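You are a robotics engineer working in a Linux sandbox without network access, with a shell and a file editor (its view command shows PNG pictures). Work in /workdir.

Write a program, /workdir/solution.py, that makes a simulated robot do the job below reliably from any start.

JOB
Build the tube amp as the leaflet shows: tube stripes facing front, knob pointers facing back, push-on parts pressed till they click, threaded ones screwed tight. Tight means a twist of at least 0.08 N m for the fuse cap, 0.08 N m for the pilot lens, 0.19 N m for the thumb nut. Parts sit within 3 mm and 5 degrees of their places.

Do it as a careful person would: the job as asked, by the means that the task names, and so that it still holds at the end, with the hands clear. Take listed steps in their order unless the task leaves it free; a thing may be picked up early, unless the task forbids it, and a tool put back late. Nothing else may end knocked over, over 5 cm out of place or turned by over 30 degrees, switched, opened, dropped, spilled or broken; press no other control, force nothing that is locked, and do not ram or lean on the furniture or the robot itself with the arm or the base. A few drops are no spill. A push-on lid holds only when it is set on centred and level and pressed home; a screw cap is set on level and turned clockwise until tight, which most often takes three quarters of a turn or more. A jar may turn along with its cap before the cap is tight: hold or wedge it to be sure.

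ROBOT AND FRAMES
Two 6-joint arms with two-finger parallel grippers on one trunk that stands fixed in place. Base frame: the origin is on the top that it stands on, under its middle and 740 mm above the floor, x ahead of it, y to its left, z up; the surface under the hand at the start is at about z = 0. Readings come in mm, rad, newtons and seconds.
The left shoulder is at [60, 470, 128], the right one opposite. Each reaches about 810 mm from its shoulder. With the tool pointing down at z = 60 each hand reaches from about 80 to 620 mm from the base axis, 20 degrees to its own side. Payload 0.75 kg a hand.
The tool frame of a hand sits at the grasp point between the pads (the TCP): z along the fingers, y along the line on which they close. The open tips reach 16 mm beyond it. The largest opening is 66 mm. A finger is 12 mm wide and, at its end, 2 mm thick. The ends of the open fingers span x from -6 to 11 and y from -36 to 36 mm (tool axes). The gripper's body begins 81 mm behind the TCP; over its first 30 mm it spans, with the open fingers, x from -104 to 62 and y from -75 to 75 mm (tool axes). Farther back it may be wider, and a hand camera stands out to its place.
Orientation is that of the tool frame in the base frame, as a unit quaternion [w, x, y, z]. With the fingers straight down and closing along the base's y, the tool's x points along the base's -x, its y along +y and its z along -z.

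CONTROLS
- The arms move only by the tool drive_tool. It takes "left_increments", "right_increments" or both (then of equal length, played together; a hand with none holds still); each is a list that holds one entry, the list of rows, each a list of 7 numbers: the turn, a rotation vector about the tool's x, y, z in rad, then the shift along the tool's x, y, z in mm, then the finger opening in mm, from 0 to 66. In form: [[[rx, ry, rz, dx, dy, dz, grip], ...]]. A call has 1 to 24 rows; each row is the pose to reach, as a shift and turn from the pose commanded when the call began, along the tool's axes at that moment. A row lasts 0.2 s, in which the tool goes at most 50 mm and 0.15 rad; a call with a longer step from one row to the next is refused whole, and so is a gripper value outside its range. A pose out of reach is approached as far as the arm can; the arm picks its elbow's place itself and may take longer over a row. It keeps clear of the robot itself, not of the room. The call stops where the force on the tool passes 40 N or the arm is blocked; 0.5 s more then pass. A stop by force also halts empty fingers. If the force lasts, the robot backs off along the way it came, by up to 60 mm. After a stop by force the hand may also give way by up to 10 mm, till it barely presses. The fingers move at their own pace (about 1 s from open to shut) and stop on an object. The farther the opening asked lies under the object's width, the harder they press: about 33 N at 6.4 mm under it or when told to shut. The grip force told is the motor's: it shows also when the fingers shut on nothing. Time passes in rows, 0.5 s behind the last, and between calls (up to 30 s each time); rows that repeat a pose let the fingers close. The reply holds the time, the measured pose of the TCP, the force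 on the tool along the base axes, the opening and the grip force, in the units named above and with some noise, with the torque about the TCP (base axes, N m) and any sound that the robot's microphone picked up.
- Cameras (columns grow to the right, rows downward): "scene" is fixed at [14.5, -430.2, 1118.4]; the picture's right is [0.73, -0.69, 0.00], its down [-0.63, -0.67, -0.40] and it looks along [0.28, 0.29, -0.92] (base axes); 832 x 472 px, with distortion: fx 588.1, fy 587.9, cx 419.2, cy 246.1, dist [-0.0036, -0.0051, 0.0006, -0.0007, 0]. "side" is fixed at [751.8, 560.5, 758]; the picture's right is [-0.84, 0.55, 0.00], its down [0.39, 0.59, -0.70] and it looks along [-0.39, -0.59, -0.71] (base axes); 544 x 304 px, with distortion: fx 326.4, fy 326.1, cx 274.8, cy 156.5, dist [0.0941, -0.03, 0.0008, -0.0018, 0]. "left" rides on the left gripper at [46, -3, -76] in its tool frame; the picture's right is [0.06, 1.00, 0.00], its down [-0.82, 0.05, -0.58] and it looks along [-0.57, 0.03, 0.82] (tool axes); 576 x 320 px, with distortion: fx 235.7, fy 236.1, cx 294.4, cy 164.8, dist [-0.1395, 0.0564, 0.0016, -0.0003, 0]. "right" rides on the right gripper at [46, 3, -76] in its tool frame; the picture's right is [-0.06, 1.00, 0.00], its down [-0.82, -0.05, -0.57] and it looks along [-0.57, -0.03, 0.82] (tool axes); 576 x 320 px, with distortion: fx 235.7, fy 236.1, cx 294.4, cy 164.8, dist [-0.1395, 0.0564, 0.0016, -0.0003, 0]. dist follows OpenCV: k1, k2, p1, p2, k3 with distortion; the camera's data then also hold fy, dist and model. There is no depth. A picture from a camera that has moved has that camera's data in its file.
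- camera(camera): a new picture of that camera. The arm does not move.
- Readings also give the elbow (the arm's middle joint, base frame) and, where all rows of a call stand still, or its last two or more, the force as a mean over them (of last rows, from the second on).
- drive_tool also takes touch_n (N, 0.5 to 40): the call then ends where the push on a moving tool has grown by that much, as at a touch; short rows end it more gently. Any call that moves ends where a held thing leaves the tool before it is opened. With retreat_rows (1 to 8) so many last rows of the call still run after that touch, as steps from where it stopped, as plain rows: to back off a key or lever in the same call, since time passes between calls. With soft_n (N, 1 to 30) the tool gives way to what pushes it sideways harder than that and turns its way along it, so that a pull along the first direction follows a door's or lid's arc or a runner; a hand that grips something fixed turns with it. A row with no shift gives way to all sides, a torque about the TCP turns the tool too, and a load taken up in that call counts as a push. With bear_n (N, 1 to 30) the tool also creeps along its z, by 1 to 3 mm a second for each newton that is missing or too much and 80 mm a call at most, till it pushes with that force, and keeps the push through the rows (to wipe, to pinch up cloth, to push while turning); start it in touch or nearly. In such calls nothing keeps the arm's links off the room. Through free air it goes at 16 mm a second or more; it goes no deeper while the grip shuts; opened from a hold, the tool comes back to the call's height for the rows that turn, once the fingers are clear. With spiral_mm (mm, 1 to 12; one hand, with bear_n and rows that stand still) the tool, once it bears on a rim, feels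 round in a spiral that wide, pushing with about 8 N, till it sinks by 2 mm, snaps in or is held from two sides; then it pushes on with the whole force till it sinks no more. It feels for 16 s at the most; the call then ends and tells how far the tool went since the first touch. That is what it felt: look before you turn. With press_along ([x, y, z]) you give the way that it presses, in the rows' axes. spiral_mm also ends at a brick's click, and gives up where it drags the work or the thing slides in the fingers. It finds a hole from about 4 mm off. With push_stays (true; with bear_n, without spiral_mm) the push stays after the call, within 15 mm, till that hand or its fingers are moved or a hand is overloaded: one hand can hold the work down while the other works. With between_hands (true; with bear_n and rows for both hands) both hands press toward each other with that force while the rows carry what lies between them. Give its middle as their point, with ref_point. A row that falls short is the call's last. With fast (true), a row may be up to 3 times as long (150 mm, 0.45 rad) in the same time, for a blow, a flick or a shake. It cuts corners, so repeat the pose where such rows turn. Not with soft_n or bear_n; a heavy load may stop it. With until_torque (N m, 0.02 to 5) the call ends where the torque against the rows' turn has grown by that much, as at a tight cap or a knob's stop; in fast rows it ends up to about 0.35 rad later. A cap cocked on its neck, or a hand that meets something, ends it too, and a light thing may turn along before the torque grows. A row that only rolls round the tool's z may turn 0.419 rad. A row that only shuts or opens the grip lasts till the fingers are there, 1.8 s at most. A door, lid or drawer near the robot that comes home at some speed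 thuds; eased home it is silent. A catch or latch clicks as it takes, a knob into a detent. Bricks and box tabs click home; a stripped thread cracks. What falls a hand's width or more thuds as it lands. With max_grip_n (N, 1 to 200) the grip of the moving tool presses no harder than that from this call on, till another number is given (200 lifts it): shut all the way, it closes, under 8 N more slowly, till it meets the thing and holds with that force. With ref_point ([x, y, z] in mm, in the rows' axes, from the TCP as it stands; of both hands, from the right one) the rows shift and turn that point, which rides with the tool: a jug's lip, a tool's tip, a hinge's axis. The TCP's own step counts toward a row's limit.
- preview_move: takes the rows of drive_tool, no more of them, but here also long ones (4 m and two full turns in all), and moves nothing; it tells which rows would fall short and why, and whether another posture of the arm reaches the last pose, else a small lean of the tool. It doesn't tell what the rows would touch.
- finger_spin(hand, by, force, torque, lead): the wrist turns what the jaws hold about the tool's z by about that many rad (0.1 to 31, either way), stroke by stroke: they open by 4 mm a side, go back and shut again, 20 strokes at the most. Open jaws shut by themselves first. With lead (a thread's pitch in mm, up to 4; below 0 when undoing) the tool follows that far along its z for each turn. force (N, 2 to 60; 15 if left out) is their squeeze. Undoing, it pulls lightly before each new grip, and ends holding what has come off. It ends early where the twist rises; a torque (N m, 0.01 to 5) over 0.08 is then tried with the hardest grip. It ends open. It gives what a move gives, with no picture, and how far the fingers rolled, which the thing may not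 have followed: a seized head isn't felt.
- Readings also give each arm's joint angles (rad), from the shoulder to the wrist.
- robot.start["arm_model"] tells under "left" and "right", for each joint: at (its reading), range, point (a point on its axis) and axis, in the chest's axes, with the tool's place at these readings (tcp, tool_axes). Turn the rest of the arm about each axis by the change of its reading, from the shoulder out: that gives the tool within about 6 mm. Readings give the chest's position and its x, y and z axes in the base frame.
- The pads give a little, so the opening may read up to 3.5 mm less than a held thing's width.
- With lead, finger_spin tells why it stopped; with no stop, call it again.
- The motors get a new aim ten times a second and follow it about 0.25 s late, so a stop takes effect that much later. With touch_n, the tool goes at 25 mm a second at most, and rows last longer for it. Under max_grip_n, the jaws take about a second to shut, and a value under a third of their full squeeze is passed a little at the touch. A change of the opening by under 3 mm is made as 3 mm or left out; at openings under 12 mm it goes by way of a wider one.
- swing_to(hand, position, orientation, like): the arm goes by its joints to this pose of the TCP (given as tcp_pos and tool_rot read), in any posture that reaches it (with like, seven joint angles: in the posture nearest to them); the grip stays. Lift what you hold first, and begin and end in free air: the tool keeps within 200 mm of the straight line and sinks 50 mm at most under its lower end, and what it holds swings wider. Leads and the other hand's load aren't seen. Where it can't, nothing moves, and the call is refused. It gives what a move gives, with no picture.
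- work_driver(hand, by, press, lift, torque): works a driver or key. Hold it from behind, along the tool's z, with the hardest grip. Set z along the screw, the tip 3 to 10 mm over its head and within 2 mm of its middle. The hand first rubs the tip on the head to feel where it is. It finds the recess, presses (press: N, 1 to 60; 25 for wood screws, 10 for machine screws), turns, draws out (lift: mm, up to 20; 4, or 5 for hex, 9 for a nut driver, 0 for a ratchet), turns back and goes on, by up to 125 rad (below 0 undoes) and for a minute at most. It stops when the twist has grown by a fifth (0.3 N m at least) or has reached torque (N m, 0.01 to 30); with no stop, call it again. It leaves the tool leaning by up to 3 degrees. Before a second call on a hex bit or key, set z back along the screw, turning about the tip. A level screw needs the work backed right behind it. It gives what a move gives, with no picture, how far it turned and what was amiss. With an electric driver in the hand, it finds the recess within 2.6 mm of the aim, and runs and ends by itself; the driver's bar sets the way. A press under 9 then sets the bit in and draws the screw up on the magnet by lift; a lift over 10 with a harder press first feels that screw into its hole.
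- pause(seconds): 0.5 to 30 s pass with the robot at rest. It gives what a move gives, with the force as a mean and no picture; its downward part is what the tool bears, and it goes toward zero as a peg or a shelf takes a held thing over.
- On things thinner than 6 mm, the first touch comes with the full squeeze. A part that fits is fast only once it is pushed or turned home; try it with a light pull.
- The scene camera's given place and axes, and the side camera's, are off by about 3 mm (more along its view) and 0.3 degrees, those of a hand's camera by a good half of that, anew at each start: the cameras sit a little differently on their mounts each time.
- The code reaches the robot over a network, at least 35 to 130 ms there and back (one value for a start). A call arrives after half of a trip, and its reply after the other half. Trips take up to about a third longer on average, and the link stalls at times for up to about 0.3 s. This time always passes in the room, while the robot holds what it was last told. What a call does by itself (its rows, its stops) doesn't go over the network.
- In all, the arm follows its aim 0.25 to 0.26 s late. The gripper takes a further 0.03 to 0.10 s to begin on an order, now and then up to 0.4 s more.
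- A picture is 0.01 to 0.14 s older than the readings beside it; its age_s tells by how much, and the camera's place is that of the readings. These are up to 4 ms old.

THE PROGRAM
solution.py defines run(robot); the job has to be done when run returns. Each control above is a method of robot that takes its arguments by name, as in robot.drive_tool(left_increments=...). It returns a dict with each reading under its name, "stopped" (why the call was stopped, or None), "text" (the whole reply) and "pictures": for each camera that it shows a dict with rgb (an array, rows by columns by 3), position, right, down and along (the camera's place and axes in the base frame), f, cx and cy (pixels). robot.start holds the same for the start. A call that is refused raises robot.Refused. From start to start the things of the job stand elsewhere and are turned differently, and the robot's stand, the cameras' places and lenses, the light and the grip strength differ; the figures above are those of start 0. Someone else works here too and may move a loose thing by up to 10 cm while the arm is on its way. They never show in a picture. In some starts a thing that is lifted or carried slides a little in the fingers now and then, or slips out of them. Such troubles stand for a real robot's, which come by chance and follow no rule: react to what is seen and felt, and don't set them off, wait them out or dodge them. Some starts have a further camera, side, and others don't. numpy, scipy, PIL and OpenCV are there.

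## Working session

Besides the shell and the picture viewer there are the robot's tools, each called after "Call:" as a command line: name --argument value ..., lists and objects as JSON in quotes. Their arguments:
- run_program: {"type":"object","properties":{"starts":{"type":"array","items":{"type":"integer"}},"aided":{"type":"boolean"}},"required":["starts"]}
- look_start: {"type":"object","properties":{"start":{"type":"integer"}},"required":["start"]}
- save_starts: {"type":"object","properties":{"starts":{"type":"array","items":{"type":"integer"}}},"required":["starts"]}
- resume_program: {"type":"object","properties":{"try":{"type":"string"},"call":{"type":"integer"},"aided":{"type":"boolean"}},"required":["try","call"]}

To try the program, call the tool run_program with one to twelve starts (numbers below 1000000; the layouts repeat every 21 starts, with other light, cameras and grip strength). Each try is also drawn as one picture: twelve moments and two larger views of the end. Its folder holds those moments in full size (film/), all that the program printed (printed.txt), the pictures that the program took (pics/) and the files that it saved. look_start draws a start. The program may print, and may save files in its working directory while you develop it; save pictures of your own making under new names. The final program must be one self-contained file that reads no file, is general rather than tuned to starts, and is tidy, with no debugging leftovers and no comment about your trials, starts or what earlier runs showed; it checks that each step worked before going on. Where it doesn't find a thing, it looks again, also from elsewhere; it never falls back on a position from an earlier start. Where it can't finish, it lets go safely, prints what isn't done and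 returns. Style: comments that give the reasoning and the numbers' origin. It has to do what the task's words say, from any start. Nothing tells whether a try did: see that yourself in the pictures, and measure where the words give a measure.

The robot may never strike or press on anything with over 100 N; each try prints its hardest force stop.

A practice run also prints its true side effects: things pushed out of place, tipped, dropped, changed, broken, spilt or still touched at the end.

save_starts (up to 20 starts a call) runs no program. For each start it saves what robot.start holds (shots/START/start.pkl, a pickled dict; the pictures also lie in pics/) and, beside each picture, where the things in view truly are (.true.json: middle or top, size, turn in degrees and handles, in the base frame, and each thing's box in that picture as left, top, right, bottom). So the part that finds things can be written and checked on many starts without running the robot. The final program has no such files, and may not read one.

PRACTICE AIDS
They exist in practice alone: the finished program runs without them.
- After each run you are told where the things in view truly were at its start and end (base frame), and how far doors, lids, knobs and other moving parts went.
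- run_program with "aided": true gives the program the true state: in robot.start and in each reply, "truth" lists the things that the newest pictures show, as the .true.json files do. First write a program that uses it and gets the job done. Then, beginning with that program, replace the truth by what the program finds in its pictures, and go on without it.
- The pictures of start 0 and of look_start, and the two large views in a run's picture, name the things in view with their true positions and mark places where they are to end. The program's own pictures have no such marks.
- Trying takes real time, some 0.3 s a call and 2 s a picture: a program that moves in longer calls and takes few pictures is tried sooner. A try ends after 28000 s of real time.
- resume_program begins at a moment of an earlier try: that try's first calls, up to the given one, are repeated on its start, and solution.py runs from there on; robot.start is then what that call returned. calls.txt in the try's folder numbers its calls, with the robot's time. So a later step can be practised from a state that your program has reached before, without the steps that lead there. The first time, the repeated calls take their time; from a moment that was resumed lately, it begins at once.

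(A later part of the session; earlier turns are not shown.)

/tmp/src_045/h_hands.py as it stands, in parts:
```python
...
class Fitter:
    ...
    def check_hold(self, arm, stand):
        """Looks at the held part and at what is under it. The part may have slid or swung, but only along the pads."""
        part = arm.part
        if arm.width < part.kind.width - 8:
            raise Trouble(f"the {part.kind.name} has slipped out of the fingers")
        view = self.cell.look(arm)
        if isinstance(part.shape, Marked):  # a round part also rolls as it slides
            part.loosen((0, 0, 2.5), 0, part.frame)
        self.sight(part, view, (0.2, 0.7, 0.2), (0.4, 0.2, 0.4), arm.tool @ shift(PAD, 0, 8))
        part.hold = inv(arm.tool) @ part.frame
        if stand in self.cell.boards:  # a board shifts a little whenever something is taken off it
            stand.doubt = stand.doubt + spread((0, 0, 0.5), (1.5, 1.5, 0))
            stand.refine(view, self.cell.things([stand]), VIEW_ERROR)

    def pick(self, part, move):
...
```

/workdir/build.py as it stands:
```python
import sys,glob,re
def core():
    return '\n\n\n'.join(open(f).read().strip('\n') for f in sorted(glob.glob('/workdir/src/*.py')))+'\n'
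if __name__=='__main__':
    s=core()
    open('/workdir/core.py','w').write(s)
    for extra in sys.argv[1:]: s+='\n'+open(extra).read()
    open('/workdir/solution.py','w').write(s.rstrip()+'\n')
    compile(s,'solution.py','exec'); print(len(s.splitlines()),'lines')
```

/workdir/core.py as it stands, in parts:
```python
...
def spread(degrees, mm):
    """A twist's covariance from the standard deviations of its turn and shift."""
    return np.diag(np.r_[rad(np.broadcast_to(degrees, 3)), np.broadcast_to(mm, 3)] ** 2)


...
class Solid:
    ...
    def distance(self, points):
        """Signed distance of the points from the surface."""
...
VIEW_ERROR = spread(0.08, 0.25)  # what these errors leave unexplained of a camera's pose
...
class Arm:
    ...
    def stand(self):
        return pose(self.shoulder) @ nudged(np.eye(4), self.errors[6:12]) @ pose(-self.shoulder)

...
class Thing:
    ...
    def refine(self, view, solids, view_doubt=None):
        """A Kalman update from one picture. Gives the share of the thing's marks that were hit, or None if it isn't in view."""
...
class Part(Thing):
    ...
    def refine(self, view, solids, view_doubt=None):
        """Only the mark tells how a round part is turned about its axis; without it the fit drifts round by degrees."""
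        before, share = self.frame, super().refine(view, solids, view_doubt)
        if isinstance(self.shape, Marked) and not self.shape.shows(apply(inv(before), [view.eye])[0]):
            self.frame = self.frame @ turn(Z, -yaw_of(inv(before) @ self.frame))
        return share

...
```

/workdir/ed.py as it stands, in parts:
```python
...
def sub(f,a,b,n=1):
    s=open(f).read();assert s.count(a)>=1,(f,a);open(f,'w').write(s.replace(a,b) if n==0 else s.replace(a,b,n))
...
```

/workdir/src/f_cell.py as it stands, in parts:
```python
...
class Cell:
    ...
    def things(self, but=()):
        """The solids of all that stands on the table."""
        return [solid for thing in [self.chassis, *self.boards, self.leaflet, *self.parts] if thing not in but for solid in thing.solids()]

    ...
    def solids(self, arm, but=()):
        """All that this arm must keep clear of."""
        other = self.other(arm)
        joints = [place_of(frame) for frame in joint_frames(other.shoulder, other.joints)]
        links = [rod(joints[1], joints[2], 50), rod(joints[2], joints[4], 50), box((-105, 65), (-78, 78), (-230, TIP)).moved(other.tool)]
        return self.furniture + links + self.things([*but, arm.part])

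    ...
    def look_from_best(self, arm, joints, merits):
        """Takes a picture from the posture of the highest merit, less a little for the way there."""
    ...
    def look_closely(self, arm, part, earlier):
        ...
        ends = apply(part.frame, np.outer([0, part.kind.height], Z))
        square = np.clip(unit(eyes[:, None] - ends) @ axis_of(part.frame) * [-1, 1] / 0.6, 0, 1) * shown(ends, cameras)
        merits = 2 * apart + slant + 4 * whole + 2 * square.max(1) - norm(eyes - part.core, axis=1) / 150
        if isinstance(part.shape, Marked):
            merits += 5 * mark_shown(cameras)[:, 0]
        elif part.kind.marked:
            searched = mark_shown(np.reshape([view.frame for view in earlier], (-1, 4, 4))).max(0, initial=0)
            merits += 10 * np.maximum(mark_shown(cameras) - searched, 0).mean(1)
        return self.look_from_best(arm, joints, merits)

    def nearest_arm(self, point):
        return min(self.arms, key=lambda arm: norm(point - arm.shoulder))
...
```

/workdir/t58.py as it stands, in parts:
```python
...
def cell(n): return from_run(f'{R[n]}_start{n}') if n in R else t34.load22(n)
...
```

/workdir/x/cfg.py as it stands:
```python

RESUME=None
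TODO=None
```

```bash
cd /workdir && cat > /tmp/e.py <<'EOF'
import sys; sys.path.insert(0,'/workdir')
from ed import *
f='src/f_cell.py'
sub(f,'''        return self.look_from_best(arm, joints, merits)

    def nearest_arm''','''        view = self.look_from_best(arm, joints, merits)
        for board in self.boards:
            if not part.seat and board.solids()[0].distance(part.core) < 80:
                self.follow_board(board, view)
        return view

    def follow_board(self, board, view, view_doubt=None):
        """A board shifts whenever something on it is taken or touched, in all by 10 mm and more."""
        doubt = board.doubt
        board.doubt = doubt + spread((0, 0, 0.5), (1.5, 1.5, 0))
        if board.refine(view, self.things([board]), view_doubt) is None:
            board.doubt = doubt

    def nearest_arm''')
f='src/h_hands.py'
sub(f,'''        if stand in self.cell.boards:  # a board shifts a little whenever something is taken off it
            stand.doubt = stand.doubt + spread((0, 0, 0.5), (1.5, 1.5, 0))
            stand.refine(view, self.cell.things([stand]), VIEW_ERROR)
''','''        if stand in self.cell.boards:
            self.cell.follow_board(stand, view, VIEW_ERROR)
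''')
EOF
python3 /tmp/e.py; python3 build.py; time python3 fake.py 119; for s in 222 224 226 225; do echo == $s; ./sm.sh 045_start$s "levered|heard|SEAT (8|9|10) |PLAN shield" 150 | awk -F'[][]' '$2>500 && $2<1100' | grep -v "^.*PRINT" | head -40; done
```

```text
2363 lines
119
   110s calls 875 rows 7343 pics 228
== 222
[534] l sink>feel_for_hole 2  t1156 p[-104.5 -60.7 106.2] w19.2 F[2.4 -7. 4.6] Tz-0.01/0.02 went: [-0.2, 0.1, -1.1] | heard: snap | STOP 2 : it sank a
[562] l push_on>press 11 t1209 p[-58.6 -60.2 105.7] w19.5 F[-5.7 8.8 11.4] Tz-0.07/0.06 heard: snap
[606] l push_on>press 11 t1309 p[-12.6 -60.6 101.6] w19.5 F[1.1 -4.1 22.5] Tz-0.03/-0.06 heard: snap
[610] SEAT 8 shield
[615] PLAN shield left cost 0.2 tilt 15/15 at [-0.6 -0.1 52.4] to seat stroke 0.0
[639] l sink>feel_for_hole 2  t1378 p[-105.5 -60. 116.7] w28.5 F[2.4 -6.9 5.3] Tz0.03/0.01 went: [-1.3, 3.0, -8.5] | heard: pop | STOP 2 : it sank and
[655] SET_IN TROUBLE the shield has levered another part out
[655] FILL TROUBLE the shield has levered another part out
[671] r press_on_top>press 11 t1440 p[-104.6 -58.3 126.4] w9.6 F[1.9 4.1 20.6] Tz-0.00/-0.01 heard: snap
[674] SEAT 8 shield
[680] PLAN shield left cost 0.8 tilt 15/15 at [0. 0.6 52.4] to seat stroke 0.2
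[685] PLAN shield left cost 0.8 tilt 15/15 at [-0. -0.6 52.4] to seat stroke 0.2
[710] l push_on>press 11 t1527 p[-104.9 -60.7 112.8] w28.5 F[-3.9 6.3 9.8] Tz0.04/0.07 heard: snap
[714] SEAT 9 shield
[718] PLAN shield left cost 2.1 tilt 30/60 at [-2.2 0.1 41.2] to seat stroke 0.0
[746] l push_on>press 11 t1585 p[-65.8 -59.6 103. ] w28.5 F[-3.3 -5.6 23.9] Tz-0.06/0.31 heard: snap
[750] SEAT 10 shield
[755] PLAN shield left cost 3.1 tilt 15/15 at [-2.4 -0. 29.4] to [95.5 97.2 14.8] stroke 0.0
[762] PLAN shield left cost 3.1 tilt 15/15 at [-2.4 -0. 29.4] to [64.5 97.2 14.8] stroke 0.0
[784] PLAN shield left cost 1.5 tilt 45/45 at [-1.8 0.1 51.8] to seat stroke 0.5
[806] l sink>feel_for_hole 2  t1720 p[-10.1 -59.7 125.3] w28.5 F[-3.4 4.3 -0.9] Tz-0.06/0.14 went: [0.6, -0.9, -0.2] | heard: pop | STOP 2 : it sank a
[808] l set_in>move_to 16 t1724 p[-10.6 -61.4 184.6] w28.5 F[-2.1 -0.4 -5.9] Tz-0.03/0.20 heard: snap
[827] l sink>feel_for_hole 2  t1762 p[-7.5 -57.5 123.6] w28.5 F[2.9 1.4 14. ] Tz-0.15/-0.28 went: [1.5, -1.2, -1.3] | heard: pop
[830] SET_IN TROUBLE the shield has levered another part out
[830] FILL TROUBLE the shield has levered another part out
[851] r press_on_top>press 7 t1812 p[-11.7 -58.7 126.7] w9.3 F[-0.1 -2.6 15.2] Tz0.02/-0.01 heard: snap
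[854] SEAT 10 shield
[862] PLAN shield left cost 2.3 tilt 45/45 at [-1.8 0. 51.8] to seat stroke 0.2
[888] l sink>feel_for_hole 2  t1892 p[-10.5 -51.2 112.8] w28.5 F[-1.1 2.3 2.2] Tz0.05/0.05 went: [-0.8, 1.5, -8.5] | heard: pop | STOP 2 : it sank and
[892] SET_IN TROUBLE the shield has levered another part out
[892] FILL TROUBLE the shield has levered another part out
[911] r press_on_top>press 5 t1942 p[-9.8 -60.3 126.3] w8.7 F[-2.8 -1.5 18. ] Tz0.04/-0.03 heard: snap
[914] SEAT 10 shield
[922] PLAN shield left cost 2.3 tilt 45/45 at [1.8 -0.1 48.2] to seat stroke 0.0
[937] l sink>feel_for_hole 2  t2013 p[-13.6 -61.3 116. ] w28.5 F[-0.7 -10.8 14. ] Tz-0.00/0.33 went: [-0.3, 0.3, -5.3] | heard: pop
[946] SET_IN TROUBLE the shield has levered another part out
[946] FILL TROUBLE the shield has levered another part out
[962] r press_on_top>press 5 t2072 p[-14.1 -60.4 126.9] w9.9 F[8.2 10.7 16.2] Tz-0.01/0.00 heard: snap
[965] SEAT 10 shield
[972] PLAN shield right cost 0.2 tilt 15/15 at [0. 0.6 32.4] to seat stroke 0.5
== 224
[623] r push_on>press 7 t1443 p[32.4 -69.7 74.7] w20.4 F[-7.9 -10.8 32.7] Tz0.18/-0.18 heard: snap
[662] l pick>move_to 5 t1544 p[34. -70. 98.4] w20.3 F[-0.5 -0.2 -5.5] Tz-0.01/0.03 heard: pop
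[681] l push_on>press 4 t1567 p[34.5 -70.1 79.3] w20.3 F[-2.3 0.8 19.5] Tz0.06/-0.02 heard: snap
[723] r sink>feel_for_hole 2  t1653 p[74.7 -70.4 78.4] w20.4 F[-1.9 -6.1 -1.9] Tz-0.00/0.01 went: [1.1, -0.5, -10.6] | heard: snap | STOP 2 : it sank 
[800] l push_on>press 5 t1825 p[107.7 -72.4 79.1] w20.6 F[-2.6 1.9 17.5] Tz-0.02/0.08 heard: snap
[833] l push_on>press 7 t1889 p[-104.1 -58.8 91.3] w19.4 F[10.3 -11.4 25.6] Tz0.11/-0.09 heard: snap
[864] l sink>feel_for_hole 2  t1956 p[-59.1 -58.9 104.3] w19.4 F[2. -2.7 6. ] Tz0.01/0.05 went: [0.2, 1.4, -4.6] | heard: snap | STOP 2 : it sank and 
[890] l push_on>press 7 t1998 p[-12.9 -59. 91.9] w19.4 F[1.3 -0.8 14.4] Tz0.04/-0.10 heard: snap
[894] SEAT 8 shield
[899] PLAN shield left cost 0.3 tilt 15/15 at [0.3 0.6 32.4] to seat stroke 0.0
[910] PLAN shield left cost 0.3 tilt 15/15 at [0.3 0.6 32.4] to seat stroke 0.0
[948] l press_on_top>press 7 t2110 p[-106. -58.2 135.6] w17.0 F[3.4 -4.3 33. ] Tz0.07/0.01 heard: snap
[952] SEAT 9 shield
[957] PLAN shield left cost 0.2 tilt 15/15 at [-0.6 0.1 52.4] to seat stroke 0.9
[988] l sink>feel_for_hole 2  t2192 p[-62. -54.2 113.7] w28.6 F[0.8 -0.6 4. ] Tz0.05/0.00 went: [1.7, -1.9, -15.2] | heard: pop | STOP 2 : it sank and
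[991] SET_IN TROUBLE the shield has levered another part out
[991] FILL TROUBLE the shield has levered another part out
[1010] l press_on_top>press 4 t2233 p[-57.7 -59. 126.3] w9.0 F[10. -13.3 21.5] Tz0.07/-0.11 heard: snap
[1013] SEAT 9 shield
[1018] PLAN shield left cost 0.3 tilt 15/15 at [-0.1 -0.6 27.6] to seat stroke 0.5
[1049] l push_on>press 7 t2308 p[-59.4 -58.9 89.7] w28.6 F[-3.7 6. 19. ] Tz0.03/-0.03 heard: snap
[1053] SEAT 10 shield
[1058] PLAN shield left cost 3.2 tilt 15/15 at [-2.4 -0. 29.4] to [80. 283. 14.8] stroke 0.0
[1068] PLAN shield left cost 3.0 tilt 0/0 at [-2.5 -0. 30. ] to [112.5 161.2 14.8] stroke 0.0
[1087] PLAN shield left cost 1.5 tilt 45/45 at [-1.8 -0.1 31.8] to seat stroke 0.9
== 226
[530] l push_on>press 11 t1224 p[-58.1 -59.4 105.7] w19.2 F[-1.8 -3.5 15.8] Tz0.01/0.02 heard: snap
[557] l push_on>press 11 t1276 p[-10.8 -55.8 96.6] w19.7 F[0.1 -3.1 21.2] Tz0.01/-0.06 heard: snap
[561] SEAT 8 shield
[566] PLAN shield left cost 3.4 tilt 31/60 at [-2.2 -0.2 31.2] to [80. 140. 0.] stroke 0.0
[595] PLAN shield left cost 3.4 tilt 31/60 at [-2.2 -0.2 31.2] to [80. 140. 0.] stroke 0.0
[617] PLAN shield right cost 0.3 tilt 15/15 at [0.1 0.6 32.4] to seat stroke 0.2
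[645] r push_on>press 7 t1476 p[-104.6 -59.7 97.7] w29.2 F[1.7 -2.9 22.2] Tz-0.02/0.01 heard: snap
[649] SEAT 9 shield
[656] PLAN shield left cost 1.5 tilt 30/30 at [0.2 1.2 52.2] to seat stroke 0.2
[688] l push_on>press 7 t1554 p[-56.7 -58. 114.3] w29.2 F[2.1 -8.4 25.7] Tz-0.04/-0.06 heard: snap
[692] SEAT 10 shield
[698] PLAN shield left cost 1.5 tilt 45/45 at [-1.8 -0. 51.8] to seat stroke 0.2
[703] PLAN shield left cost 1.5 tilt 45/45 at [-1.8 -0. 51.8] to seat stroke 0.3
[729] l sink>feel_for_hole 2  t1628 p[-9. -58.9 125. ] w28.9 F[0.2 0.4 -0.2] Tz0.04/-0.03 went: [-0.3, -1.1, -0.1] | heard: pop | STOP 2 : it sank and
[731] l set_in>move_to 16 t1633 p[-9.3 -59.2 184.4] w28.9 F[-0.5 2.7 -6.3] Tz-0.04/0.14 heard: snap
[749] l sink>feel_for_hole 2  t1671 p[-8.3 -58.9 122. ] w28.6 F[6.7 -5.1 15.7] Tz-0.12/-0.16 went: [0.4, -1.3, -2.6] | heard: pop
[752] SET_IN TROUBLE the shield has levered another part out
[752] FILL TROUBLE the shield has levered another part out
[772] r press_on_top>press 4 t1716 p[-10.9 -59. 127. ] w8.4 F[2.7 6.1 30.8] Tz-0.02/0.01 heard: snap
[775] SEAT 10 shield
[783] PLAN shield left cost 2.5 tilt 45/45 at [-1.8 0. 31.8] to seat stroke 0.0
[788] PLAN shield left cost 2.5 tilt 45/45 at [-1.8 0. 31.8] to seat stroke 0.0
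[812] l sink>feel_for_hole 2  t1800 p[-10.7 -51. 90.6] w28.6 F[-2.7 3.9 0.9] Tz-0.02/0.09 went: [0.3, 3.2, -8.1] | heard: pop | STOP 2 : it sank and b
[816] SET_IN TROUBLE the shield has levered another part out
[816] FILL TROUBLE the shield has levered another part out
[834] r press_on_top>press 7 t1845 p[-11.6 -60.7 127.7] w8.4 F[-7.5 -9.6 12.8] Tz-0.01/0.01 heard: snap
[837] SEAT 10 shield
[845] PLAN shield right cost 0.3 tilt 15/15 at [0.2 -0.6 27.6] to seat stroke 0.2
[877] r push_on>press 7 t1925 p[-12.3 -58.7 86.6] w29.2 F[-1.3 -1.4 20.7] Tz-0.07/0.11 heard: snap
[915] l push_on>press 5 t2001 p[-27.3 79. 103.5] w26.7 F[-4.1 10.3 24. ] Tz-0.13/0.00 heard: snap
[957] l push_on>press 7 t2090 p[32.5 81.8 113.3] w26.7 F[1.6 -1.8 26.1] Tz0.02/-0.17 heard: snap
[996] l push_on>press 7 t2160 p[-58.1 0. 137.4] w27.0 F[-2.8 5.9 29.1] Tz-0.03/0.01 heard: snap
[1037] l push_on>press 7 t2252 p[0.8 0. 130.7] w27.0 F[-2.3 7.6 13.8] Tz-0.02/-0.03 heard: snap
[1073] l sink>feel_for_hole 2  t2330 p[58.7 -0.1 129. ] w27.0 F[-0.7 2.2 -1.1] Tz0.00/-0.10 went: [0.8, 0.0, -1.1] | heard: snap | STOP 2 : it sank an
== 225
[518] l push_on>press 7 t1138 p[-11.5 -57.1 96.7] w19.4 F[3.2 -6.3 24.2] Tz0.05/-0.06 heard: snap
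[522] SEAT 8 shield
[527] PLAN shield left cost 1.5 tilt 45/45 at [0. 1.8 51.8] to seat stroke 0.0
[532] PLAN shield left cost 1.5 tilt 45/45 at [-0. -1.8 41.8] to seat stroke 0.0
[537] PLAN shield left cost 1.5 tilt 45/45 at [-0.3 -1.7 51.8] to seat stroke 0.0
[575] l push_on>press 7 t1240 p[-107.8 -58.2 113. ] w28.6 F[0.4 -12.6 29.2] Tz-0.03/0.25 heard: snap
[579] SEAT 9 shield
[583] PLAN shield left cost 1.7 tilt 30/30 at [0.8 1. 52.2] to seat stroke 0.2
[604] l sink>feel_for_hole 2  t1290 p[-55.9 -61.1 124.1] w28.6 F[-5.7 11.3 -2.8] Tz0.04/0.07 went: [0.0, -0.6, 0.6] | heard: pop | STOP 2 : it sank an
[605] l set_in>relax 1 t1290 p[-55.7 -61.2 124.4] w28.6 F[2.2 -0.5 -1. ] Tz0.02/-0.16 heard: snap
[606] l set_in>move_to 16 t1294 p[-55.4 -61.4 187.7] w28.6 F[-6.7 13.5 -6.1] Tz0.04/0.06 heard: pop
[607] SET_IN TROUBLE the shield has levered another part out
[607] FILL TROUBLE the shield has levered another part out
[621] r press_on_top>press 7 t1323 p[-56.9 -58.2 126.5] w9.7 F[0.2 1.5 13.9] Tz0.06/-0.06 heard: snap
[624] SEAT 9 shield
[630] PLAN shield left cost 2.8 tilt 30/30 at [0.8 1. 52.2] to seat stroke 0.2
[661] l push_on>press 11 t1392 p[-54.9 -52.5 112.3] w29.0 F[-4.9 8.4 21.4] Tz0.00/0.11 heard: snap
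[665] SEAT 10 shield
[671] PLAN shield left cost 2.3 tilt 30/60 at [-2.2 -0.1 51.2] to seat stroke 0.0
[676] PLAN shield left cost 2.3 tilt 30/60 at [-2.2 -0.1 51.2] to seat stroke 0.0
[704] l push_on>press 7 t1468 p[-10.1 -54.4 109.9] w29.2 F[-4.5 -0.1 26.7] Tz-0.09/0.42 heard: snap
[733] l push_on>press 4 t1518 p[-30.6 74.1 122.7] w26.6 F[2.9 -9.7 29.2] Tz0.06/0.03 heard: snap
[787] l push_on>press 7 t1624 p[28.9 78.4 117.4] w26.8 F[-2.1 3.8 28.2] Tz0.03/-0.12 heard: snap
[818] l push_on>press 11 t1681 p[-57.2 -0. 118.4] w27.1 F[-0.7 4.5 13.4] Tz0.07/-0.12 heard: snap
[859] l sink>feel_for_hole 2  t1778 p[0.4 -1.6 133. ] w26.9 F[-0.6 1.9 -1.6] Tz-0.02/0.01 went: [0.2, 0.7, -1.4] | heard: snap | STOP 2 : it sank and 
[892] r pick>move_to 5 t1847 p[-2.3 1.3 144.4] w27.1 F[0.1 -0.1 -6.5] Tz-0.00/0.09 heard: pop
[905] r push_on>press 7 t1862 p[-1.2 0.3 124.1] w27.1 F[0.1 0.7 12.9] Tz-0.02/0.03 heard: snap
[943] l push_on>press 7 t1934 p[58.2 1.1 126.7] w27.0 F[-1.7 1.9 23.5] Tz0.04/-0.05 heard: snap
real	1m50.346s
user	1m50.081s
sys	0m0.392s
```

```bash
cd /workdir && ls && cat go.sh && wc -l src/*.py && ls runs 2>/dev/null | tail -20
```

```text
ba.py
ba2.py
body.py
build.py
cal.pkl
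cal2.pkl
cam0.py
chassis_p.pkl
core.py
cv.py
dv.py
ed.py
em.py
fake.py
go.sh
iv.py
kin0.py
lib0.py
lv.py
old
pics
poses.pkl
pr.sh
runs
sheet.py
shots
show.py
sm.sh
solution.py
src
start0
sv.py
sv2.py
sva.py
t1.py
t10.py
t100.py
t101.py
t102.py
t103.py
t104.py
t105.py
t106.py
t107.py
t108.py
t109.py
t11.py
t110.py
t111.py
t112.py
t113.py
t114.py
t115.py
t116.py
t117.py
t118.py
t119.py
t12.py
t13.py
t14.py
t15.py
t16.py
t17.py
t18.py
t19.py
t2.py
t20.py
t21.py
t22.py
t23.py
t24.py
t25.py
t26.py
t27.py
t28.py
t29.py
t3.py
t30.py
t31.py
t32.py
t33.py
t34.py
t35.py
t36.py
t37.py
t38.py
t39.py
t4.py
t40.py
t41.py
t42.py
t43.py
t44.py
t45.py
t46.py
t47.py
t48.py
t49.py
t5.py
t50.py
t51.py
t52.py
t53.py
t54.py
t55.py
t56.py
t57.py
t58.py
t59.py
t6.py
t60.py
t61.py
t62.py
t63.py
t64.py
t65.py
t66.py
t67.py
t68.py
t69.py
t7.py
t70.py
t71.py
t72.py
t73.py
t74.py
t75.py
t76.py
t77.py
t78.py
t79.py
t8.py
t80.py
t81.py
t82.py
t83.py
t84.py
t85.py
t86.py
t87.py
t88.py
t89.py
t9.py
t90.py
t91.py
t92.py
t93.py
t94.py
t95.py
t96.py
t97.py
t98.py
t99.py
tb.py
tr.sh
tt.py
v
x
#!/bin/bash
# go.sh "RESUME" "TODO" [extra]
printf "\nRESUME=$1\nTODO=$2\n" > x/cfg.py; python3 build.py x/dev.py x/cfg.py x/r.py $3
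   167 src/a_geometry.py
    91 src/b_body.py
   253 src/c_view.py
   194 src/d_shapes.py
   186 src/e_arm.py
   340 src/e_things.py
   473 src/f_cell.py
   231 src/g_plan.py
   221 src/h_hands.py
   209 src/i_job.py
  2365 total
043_start199
043_start202
043_start209
043_start212
044_start210
044_start211
044_start213
044_start216
044_start217
044_start219
044_start221
044_start230
045_start210
045_start219
045_start222
045_start224
045_start225
045_start226
045_start227
045_start228
```

```bash
cd /workdir && ./go.sh None None && cp -r src /tmp/src_046 && wc -l solution.py && cat x/dev.py | head -150
```

```text
2510 lines
2510 solution.py


# ---- development wrapper: logs pictures, calls and state
import pickle,time,sys,os,json,traceback,builtins
np.set_printoptions(precision=1,suppress=True,linewidth=220)
def wrap(a): return (a+np.pi)%(2*np.pi)-np.pi
LOG=[];MOT=[];SNAP=[];TR=open('trace.txt','w') if __name__!='core' else sys.stdout;DEV={}
TNAMES={'tube shield':'shield','filter capacitor':'capacitor','power tube':'power tube','rectifier tube':'rectifier','small tube':'small tube','amp knob':'knob','tube guard':'guard'}
def trace(*a): print(f"[{DEV['robot'].n}]",*a,file=TR,flush=True)
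def things(r):
    t=r.get('truth');return t if isinstance(t,list) or t is None else t['things']
def extra(r):
    L=[l for l in r['text'].split('\n') if not l.startswith(('left_','right_','time','chest','truth','stops so')) and 'joints allow' not in l]
    return ' | '.join(l[:300].split('; the commanded')[0] for l in L if l.strip())
def stack(): return '>'.join(f.name for f in traceback.extract_stack() if f.filename==stack.__code__.co_filename and f.name not in('stack','call','run','wrapped','drive','follow','glide','<lambda>','run0','<module>','logged_look'))
class Logged:
    def __init__(s,robot): s.r=robot;s.start=robot.start;s.n=0;s.last=robot.start;s.truth=things(robot.start);DEV['robot']=s
    def __getattr__(s,name):
        f=getattr(s.r,name)
        if name=='Refused': return f
        def call(**kw):
            r=f(**kw);s.n+=1;s.truth=things(r) or s.truth
            if name!='camera':
                s.last=r;h='left' if 'left_increments' in kw else 'right';o={k:(np.round(v,2).tolist() if isinstance(v,list) else v) for k,v in kw.items() if 'increments' not in k}
                a=DEV['cell'].arms[h=='right'] if 'cell' in DEV else None;rows=kw.get(h+'_increments',[[]])[0]
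                q=r[h+'_tool_rot'];MOT.append(dict(n=s.n,h=h,rows=rows,o=o,name=name,r={k:r[k] for k in r if k.startswith(h) or k in('stopped','time')},tag=stack(),text=extra(r)))
                q=r[h+'_tool_rot'];R=Rotation.from_quat([*q[1:],q[0]]).as_matrix();T=a.tool_at(solve_joints(a.shoulder,pose(r[h+'_tcp_pos'],R))) if a else np.eye(4)
                if a and a.__dict__.get('errors') is not None and DEV['cell'].chassis.frame is not None: T=inv(DEV['cell'].chassis.frame)@T
                trace('   ',h[0],'>'.join(stack().split('>')[-2:]),len(rows),o or '',f"t{r['time']:.0f} p{place_of(T)} w{r[h+'_width']} F{np.array(r[h+'_ft_force'])} Tz{np.dot(r[h+'_wrist_torque'],R[:,2]):.2f}/{r[h+'_wrist_torque'][2]:.2f}",extra(r))
            return r
        return call
def state(c):
    j=DEV.get('job');S=j.seats if j else []
    return dict(call=DEV['robot'].n,arms=[{k:np.copy(getattr(a,k)) for k in('errors','doubt','friction','opening','command')} for a in c.arms],
      stands=[(s.frame,s.doubt) for s in(c.chassis,*c.boards,c.leaflet)],unseen=bool(c.unseen),mistakes=[(k.name,p) for k,p in c.mistakes],fast=[s.fast for s in S],
      parts=[dict(kind=p.kind.name,frame=p.frame,doubt=p.doubt.copy(),hold=p.hold,seat=S.index(p.seat) if p.seat else None,marked=isinstance(p.shape,Marked),sure=p.sure) for p in c.parts])
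def restore(j,st):
    c=j.cell
    for a,d in zip(c.arms,st['arms']):
        for k in('errors','doubt','friction','opening'): v=d[k];setattr(a,k,v if v.ndim else float(v))
        a.command=a.joints+a.friction-SAG
    for s,(f,d) in zip((c.chassis,*c.boards,c.leaflet),st['stands']): s.frame,s.doubt=f,d
    c.parts=[];c.unseen=[]
    for s,f in zip(j.seats,st.get('fast',[])): s.fast=f
    for d in st['parts']:
        p=Part(KINDS[d['kind']],d['frame']);p.doubt=d['doubt'];p.sure=d.get('sure',d['seat'] is not None);c.parts.append(p)
        if d['marked']: p.shape=Marked(p.kind.shape)
        if d['seat'] is not None: p.seat=j.seats[d['seat']];p.seat.part=p
    c.mistakes=[(KINDS[k],p) for k,p in st.get('mistakes',[])]
def begin(robot,resume=None):
    """resume=(try folder, call): the state saved at that call"""
    robot=Logged(robot)
    if resume:
        now=robot.start;robot.start=pickle.load(open(f"/workdir/shots/{int(resume[0].split('start')[1])%21}/start.pkl",'rb'))
        d=pickle.load(open(f'/workdir/runs/{resume[0]}/log.pkl','rb'));pics={k:dict(p,rgb=robot.start['pictures'][k]['rgb']) for k,p in d['start']['pictures'].items() if k!='side'};robot.start=dict(robot.start,**d['start']);robot.start['pictures']=pics;robot.n=resume[1]
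    j=Job(robot)
    if resume:
        r=robot.pause(seconds=0.5)
        for a in j.cell.arms: a.note(r)
        restore(j,[s for s in d['log']+d['snap'] if s['call']==resume[1]][-1]);SNAP.extend(s for s in d['snap'] if s['call']<=resume[1])
    return j
def snap(j): SNAP.append(state(j.cell));dump()
_jinit=Job.__init__
def _j(j,robot): _jinit(j,robot);DEV['job']=j
Job.__init__=_j
def where(p,s):
    f=inv(s.frame)@p.frame;return f"rel{place_of(f)} tilt{np.degrees(angle_between(axis_of(f),Z)):.1f} yaw{np.degrees(yaw_of(f)):.0f}"
def wrap_method(cls,name,after):
    f=getattr(cls,name)
    def wrapped(self,*a,**k):
        try: r=f(self,*a,**k)
        except Trouble as e: trace(name.upper(),'TROUBLE',e);raise
        try: trace(name.upper(),after(self,r,*a,**k))
        except Exception as e: trace('devbug',repr(e))
        return r
    setattr(cls,name,wrapped)
def tilt_of(T): return round(np.degrees(angle_between(axis_of(T),-Z)))
wrap_method(Cell,'inspect',lambda c,r,p:f"{'' if r else 'TROUBLE the '}{describe(p)} {truth_of(p)}")
wrap_method(Cell,'examine',lambda c,r,p,v:f"{p.kind.name} v{len(v)} {[round(100*x) for x in r]}")
wrap_method(Planner,'plan',lambda s,m,p,seat:f"{p.kind.name} {m.arm.side} cost {m.cost:.1f} tilt {tilt_of(p.frame@m.grasp)}/{tilt_of(m.seat.frame@m.spin@m.grasp)} at {apply(m.grasp,[[PAD,0,7.5]])[0]} to {'seat' if m.seat is seat else place_of(m.seat.frame)} stroke {m.stroke:.1f}")
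wrap_method(Planner,'plan_stroke',lambda s,m,p:f"{m.arm.side} cost {m.cost:.1f} tilt {tilt_of(m.grasp)} stroke {m.stroke:.1f}")
wrap_method(Fitter,'sight',lambda s,r,p,v,*a:f"{r} {getattr(p,'share',0) or 0:.2f} moved {getattr(p,'moved',0)} {where(p,p.seat) if p.seat else ''} {truth_of(p)}")
_refine=Thing.refine
def _r(t,*a,**k):
    f=t.frame;t.share=_refine(t,*a,**k);d=twist_between(f,t.frame);t.moved=np.r_[np.degrees(d[:3]),d[3:]];return t.share
Thing.refine=_r
_look=Cell.look
def logged_look(c,arm):
    v=_look(c,arm);LOG.append(dict(state(c),side=arm.side,frame=v.frame,vdoubt=v.doubt,joints=v.joints,tracked=v.tracked,width=arm.width,tool=arm.tool,tag=stack(),truth=DEV['robot'].truth))
    trace('  look',arm.side[0],'tracked' if v.tracked else '');return v
Cell.look=logged_look
_init=Cell.__init__
def _i(c,robot): _init(c,robot);DEV['cell']=c
Cell.__init__=_i
def truth_of(p,frame=None):
    c=DEV['cell'];T=DEV['robot'].truth
    if not T: return ''
    DEV['tc']=tc=([t for t in T if t['name']=='amp chassis'] or [DEV.get('tc')])[0]
    if tc is None: return ''
    g=c.chassis.frame@inv(shift(*tc['centre'][:2])@turn(Z,rad(tc['yaw']))@shift(0,1));f=inv(g)@(p.frame if frame is None else frame)
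    mid=apply(f,[[0,0,p.kind.height/2]])[0];ts=sorted([t for t in T if TNAMES.get(t['name'])==p.kind.name],key=lambda t:norm(mid-t['centre']))
    if not ts or norm(mid-ts[0]['centre'])>60: return ''
    t=ts[0];return f"TRUE-est {t['centre']-mid} tilt {t['tilt']}/{np.degrees(angle_between(axis_of(f),Z)):.0f}"+(f" yaw {np.degrees(wrap(rad(t['yaw'])-yaw_of(f))):.0f}" if p.kind.marked or not p.kind.round else '')
def describe(p): return f"{p.kind.name}@{p.core.round()} ax{(axis_of(p.frame)*100).round()}"
def dump(): pickle.dump(dict(log=LOG,mot=MOT,snap=SNAP,start={k:x if k!='pictures' else {n:{a:b for a,b in p.items() if a!='rgb'} for n,p in x.items()} for k,x in DEV['robot'].start.items()}),open('log.pkl','wb'))
def held(arm):
    p=arm.part;f=arm.tool@p.hold;return f
def rel(f,s): f=inv(s.frame)@f;return f"rel{place_of(f)} tilt{np.degrees(angle_between(axis_of(f),Z)):.1f} yaw{np.degrees(yaw_of(f)):.0f}"
wrap_method(Fitter,'set_in',lambda s,r,p,m:rel(held(m.arm),m.seat))
wrap_method(Fitter,'press',lambda s,r,a,*k:f"{r} "+(rel(held(a),a.part.seat) if a.part else ''))
wrap_method(Fitter,'stroke',lambda s,r,a,p,*k:f"{r} "+rel(held(a),p.seat))
wrap_method(Planner,'plan_push',lambda s,r,p:f"{describe(p)} {r[0].side} tilt {tilt_of(r[1])} at {place_of(r[1])} push {r[2]}")
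wrap_method(Planner,'plan_press',lambda s,r,p,o:f"{r[0].side} tilt {tilt_of(r[1])}")
wrap_method(Cell,'read_mark',lambda c,r,p:f"{r if r is None else round(np.degrees(r),1)} {where(p,p.seat)} {truth_of(p)}")
wrap_method(Part,'match',lambda p,r,v,s:f"v{len(v)} {r[0]:.2f} {r[1]:.2f}"+(' '+where(p,p.seat) if p.seat else ''))
```

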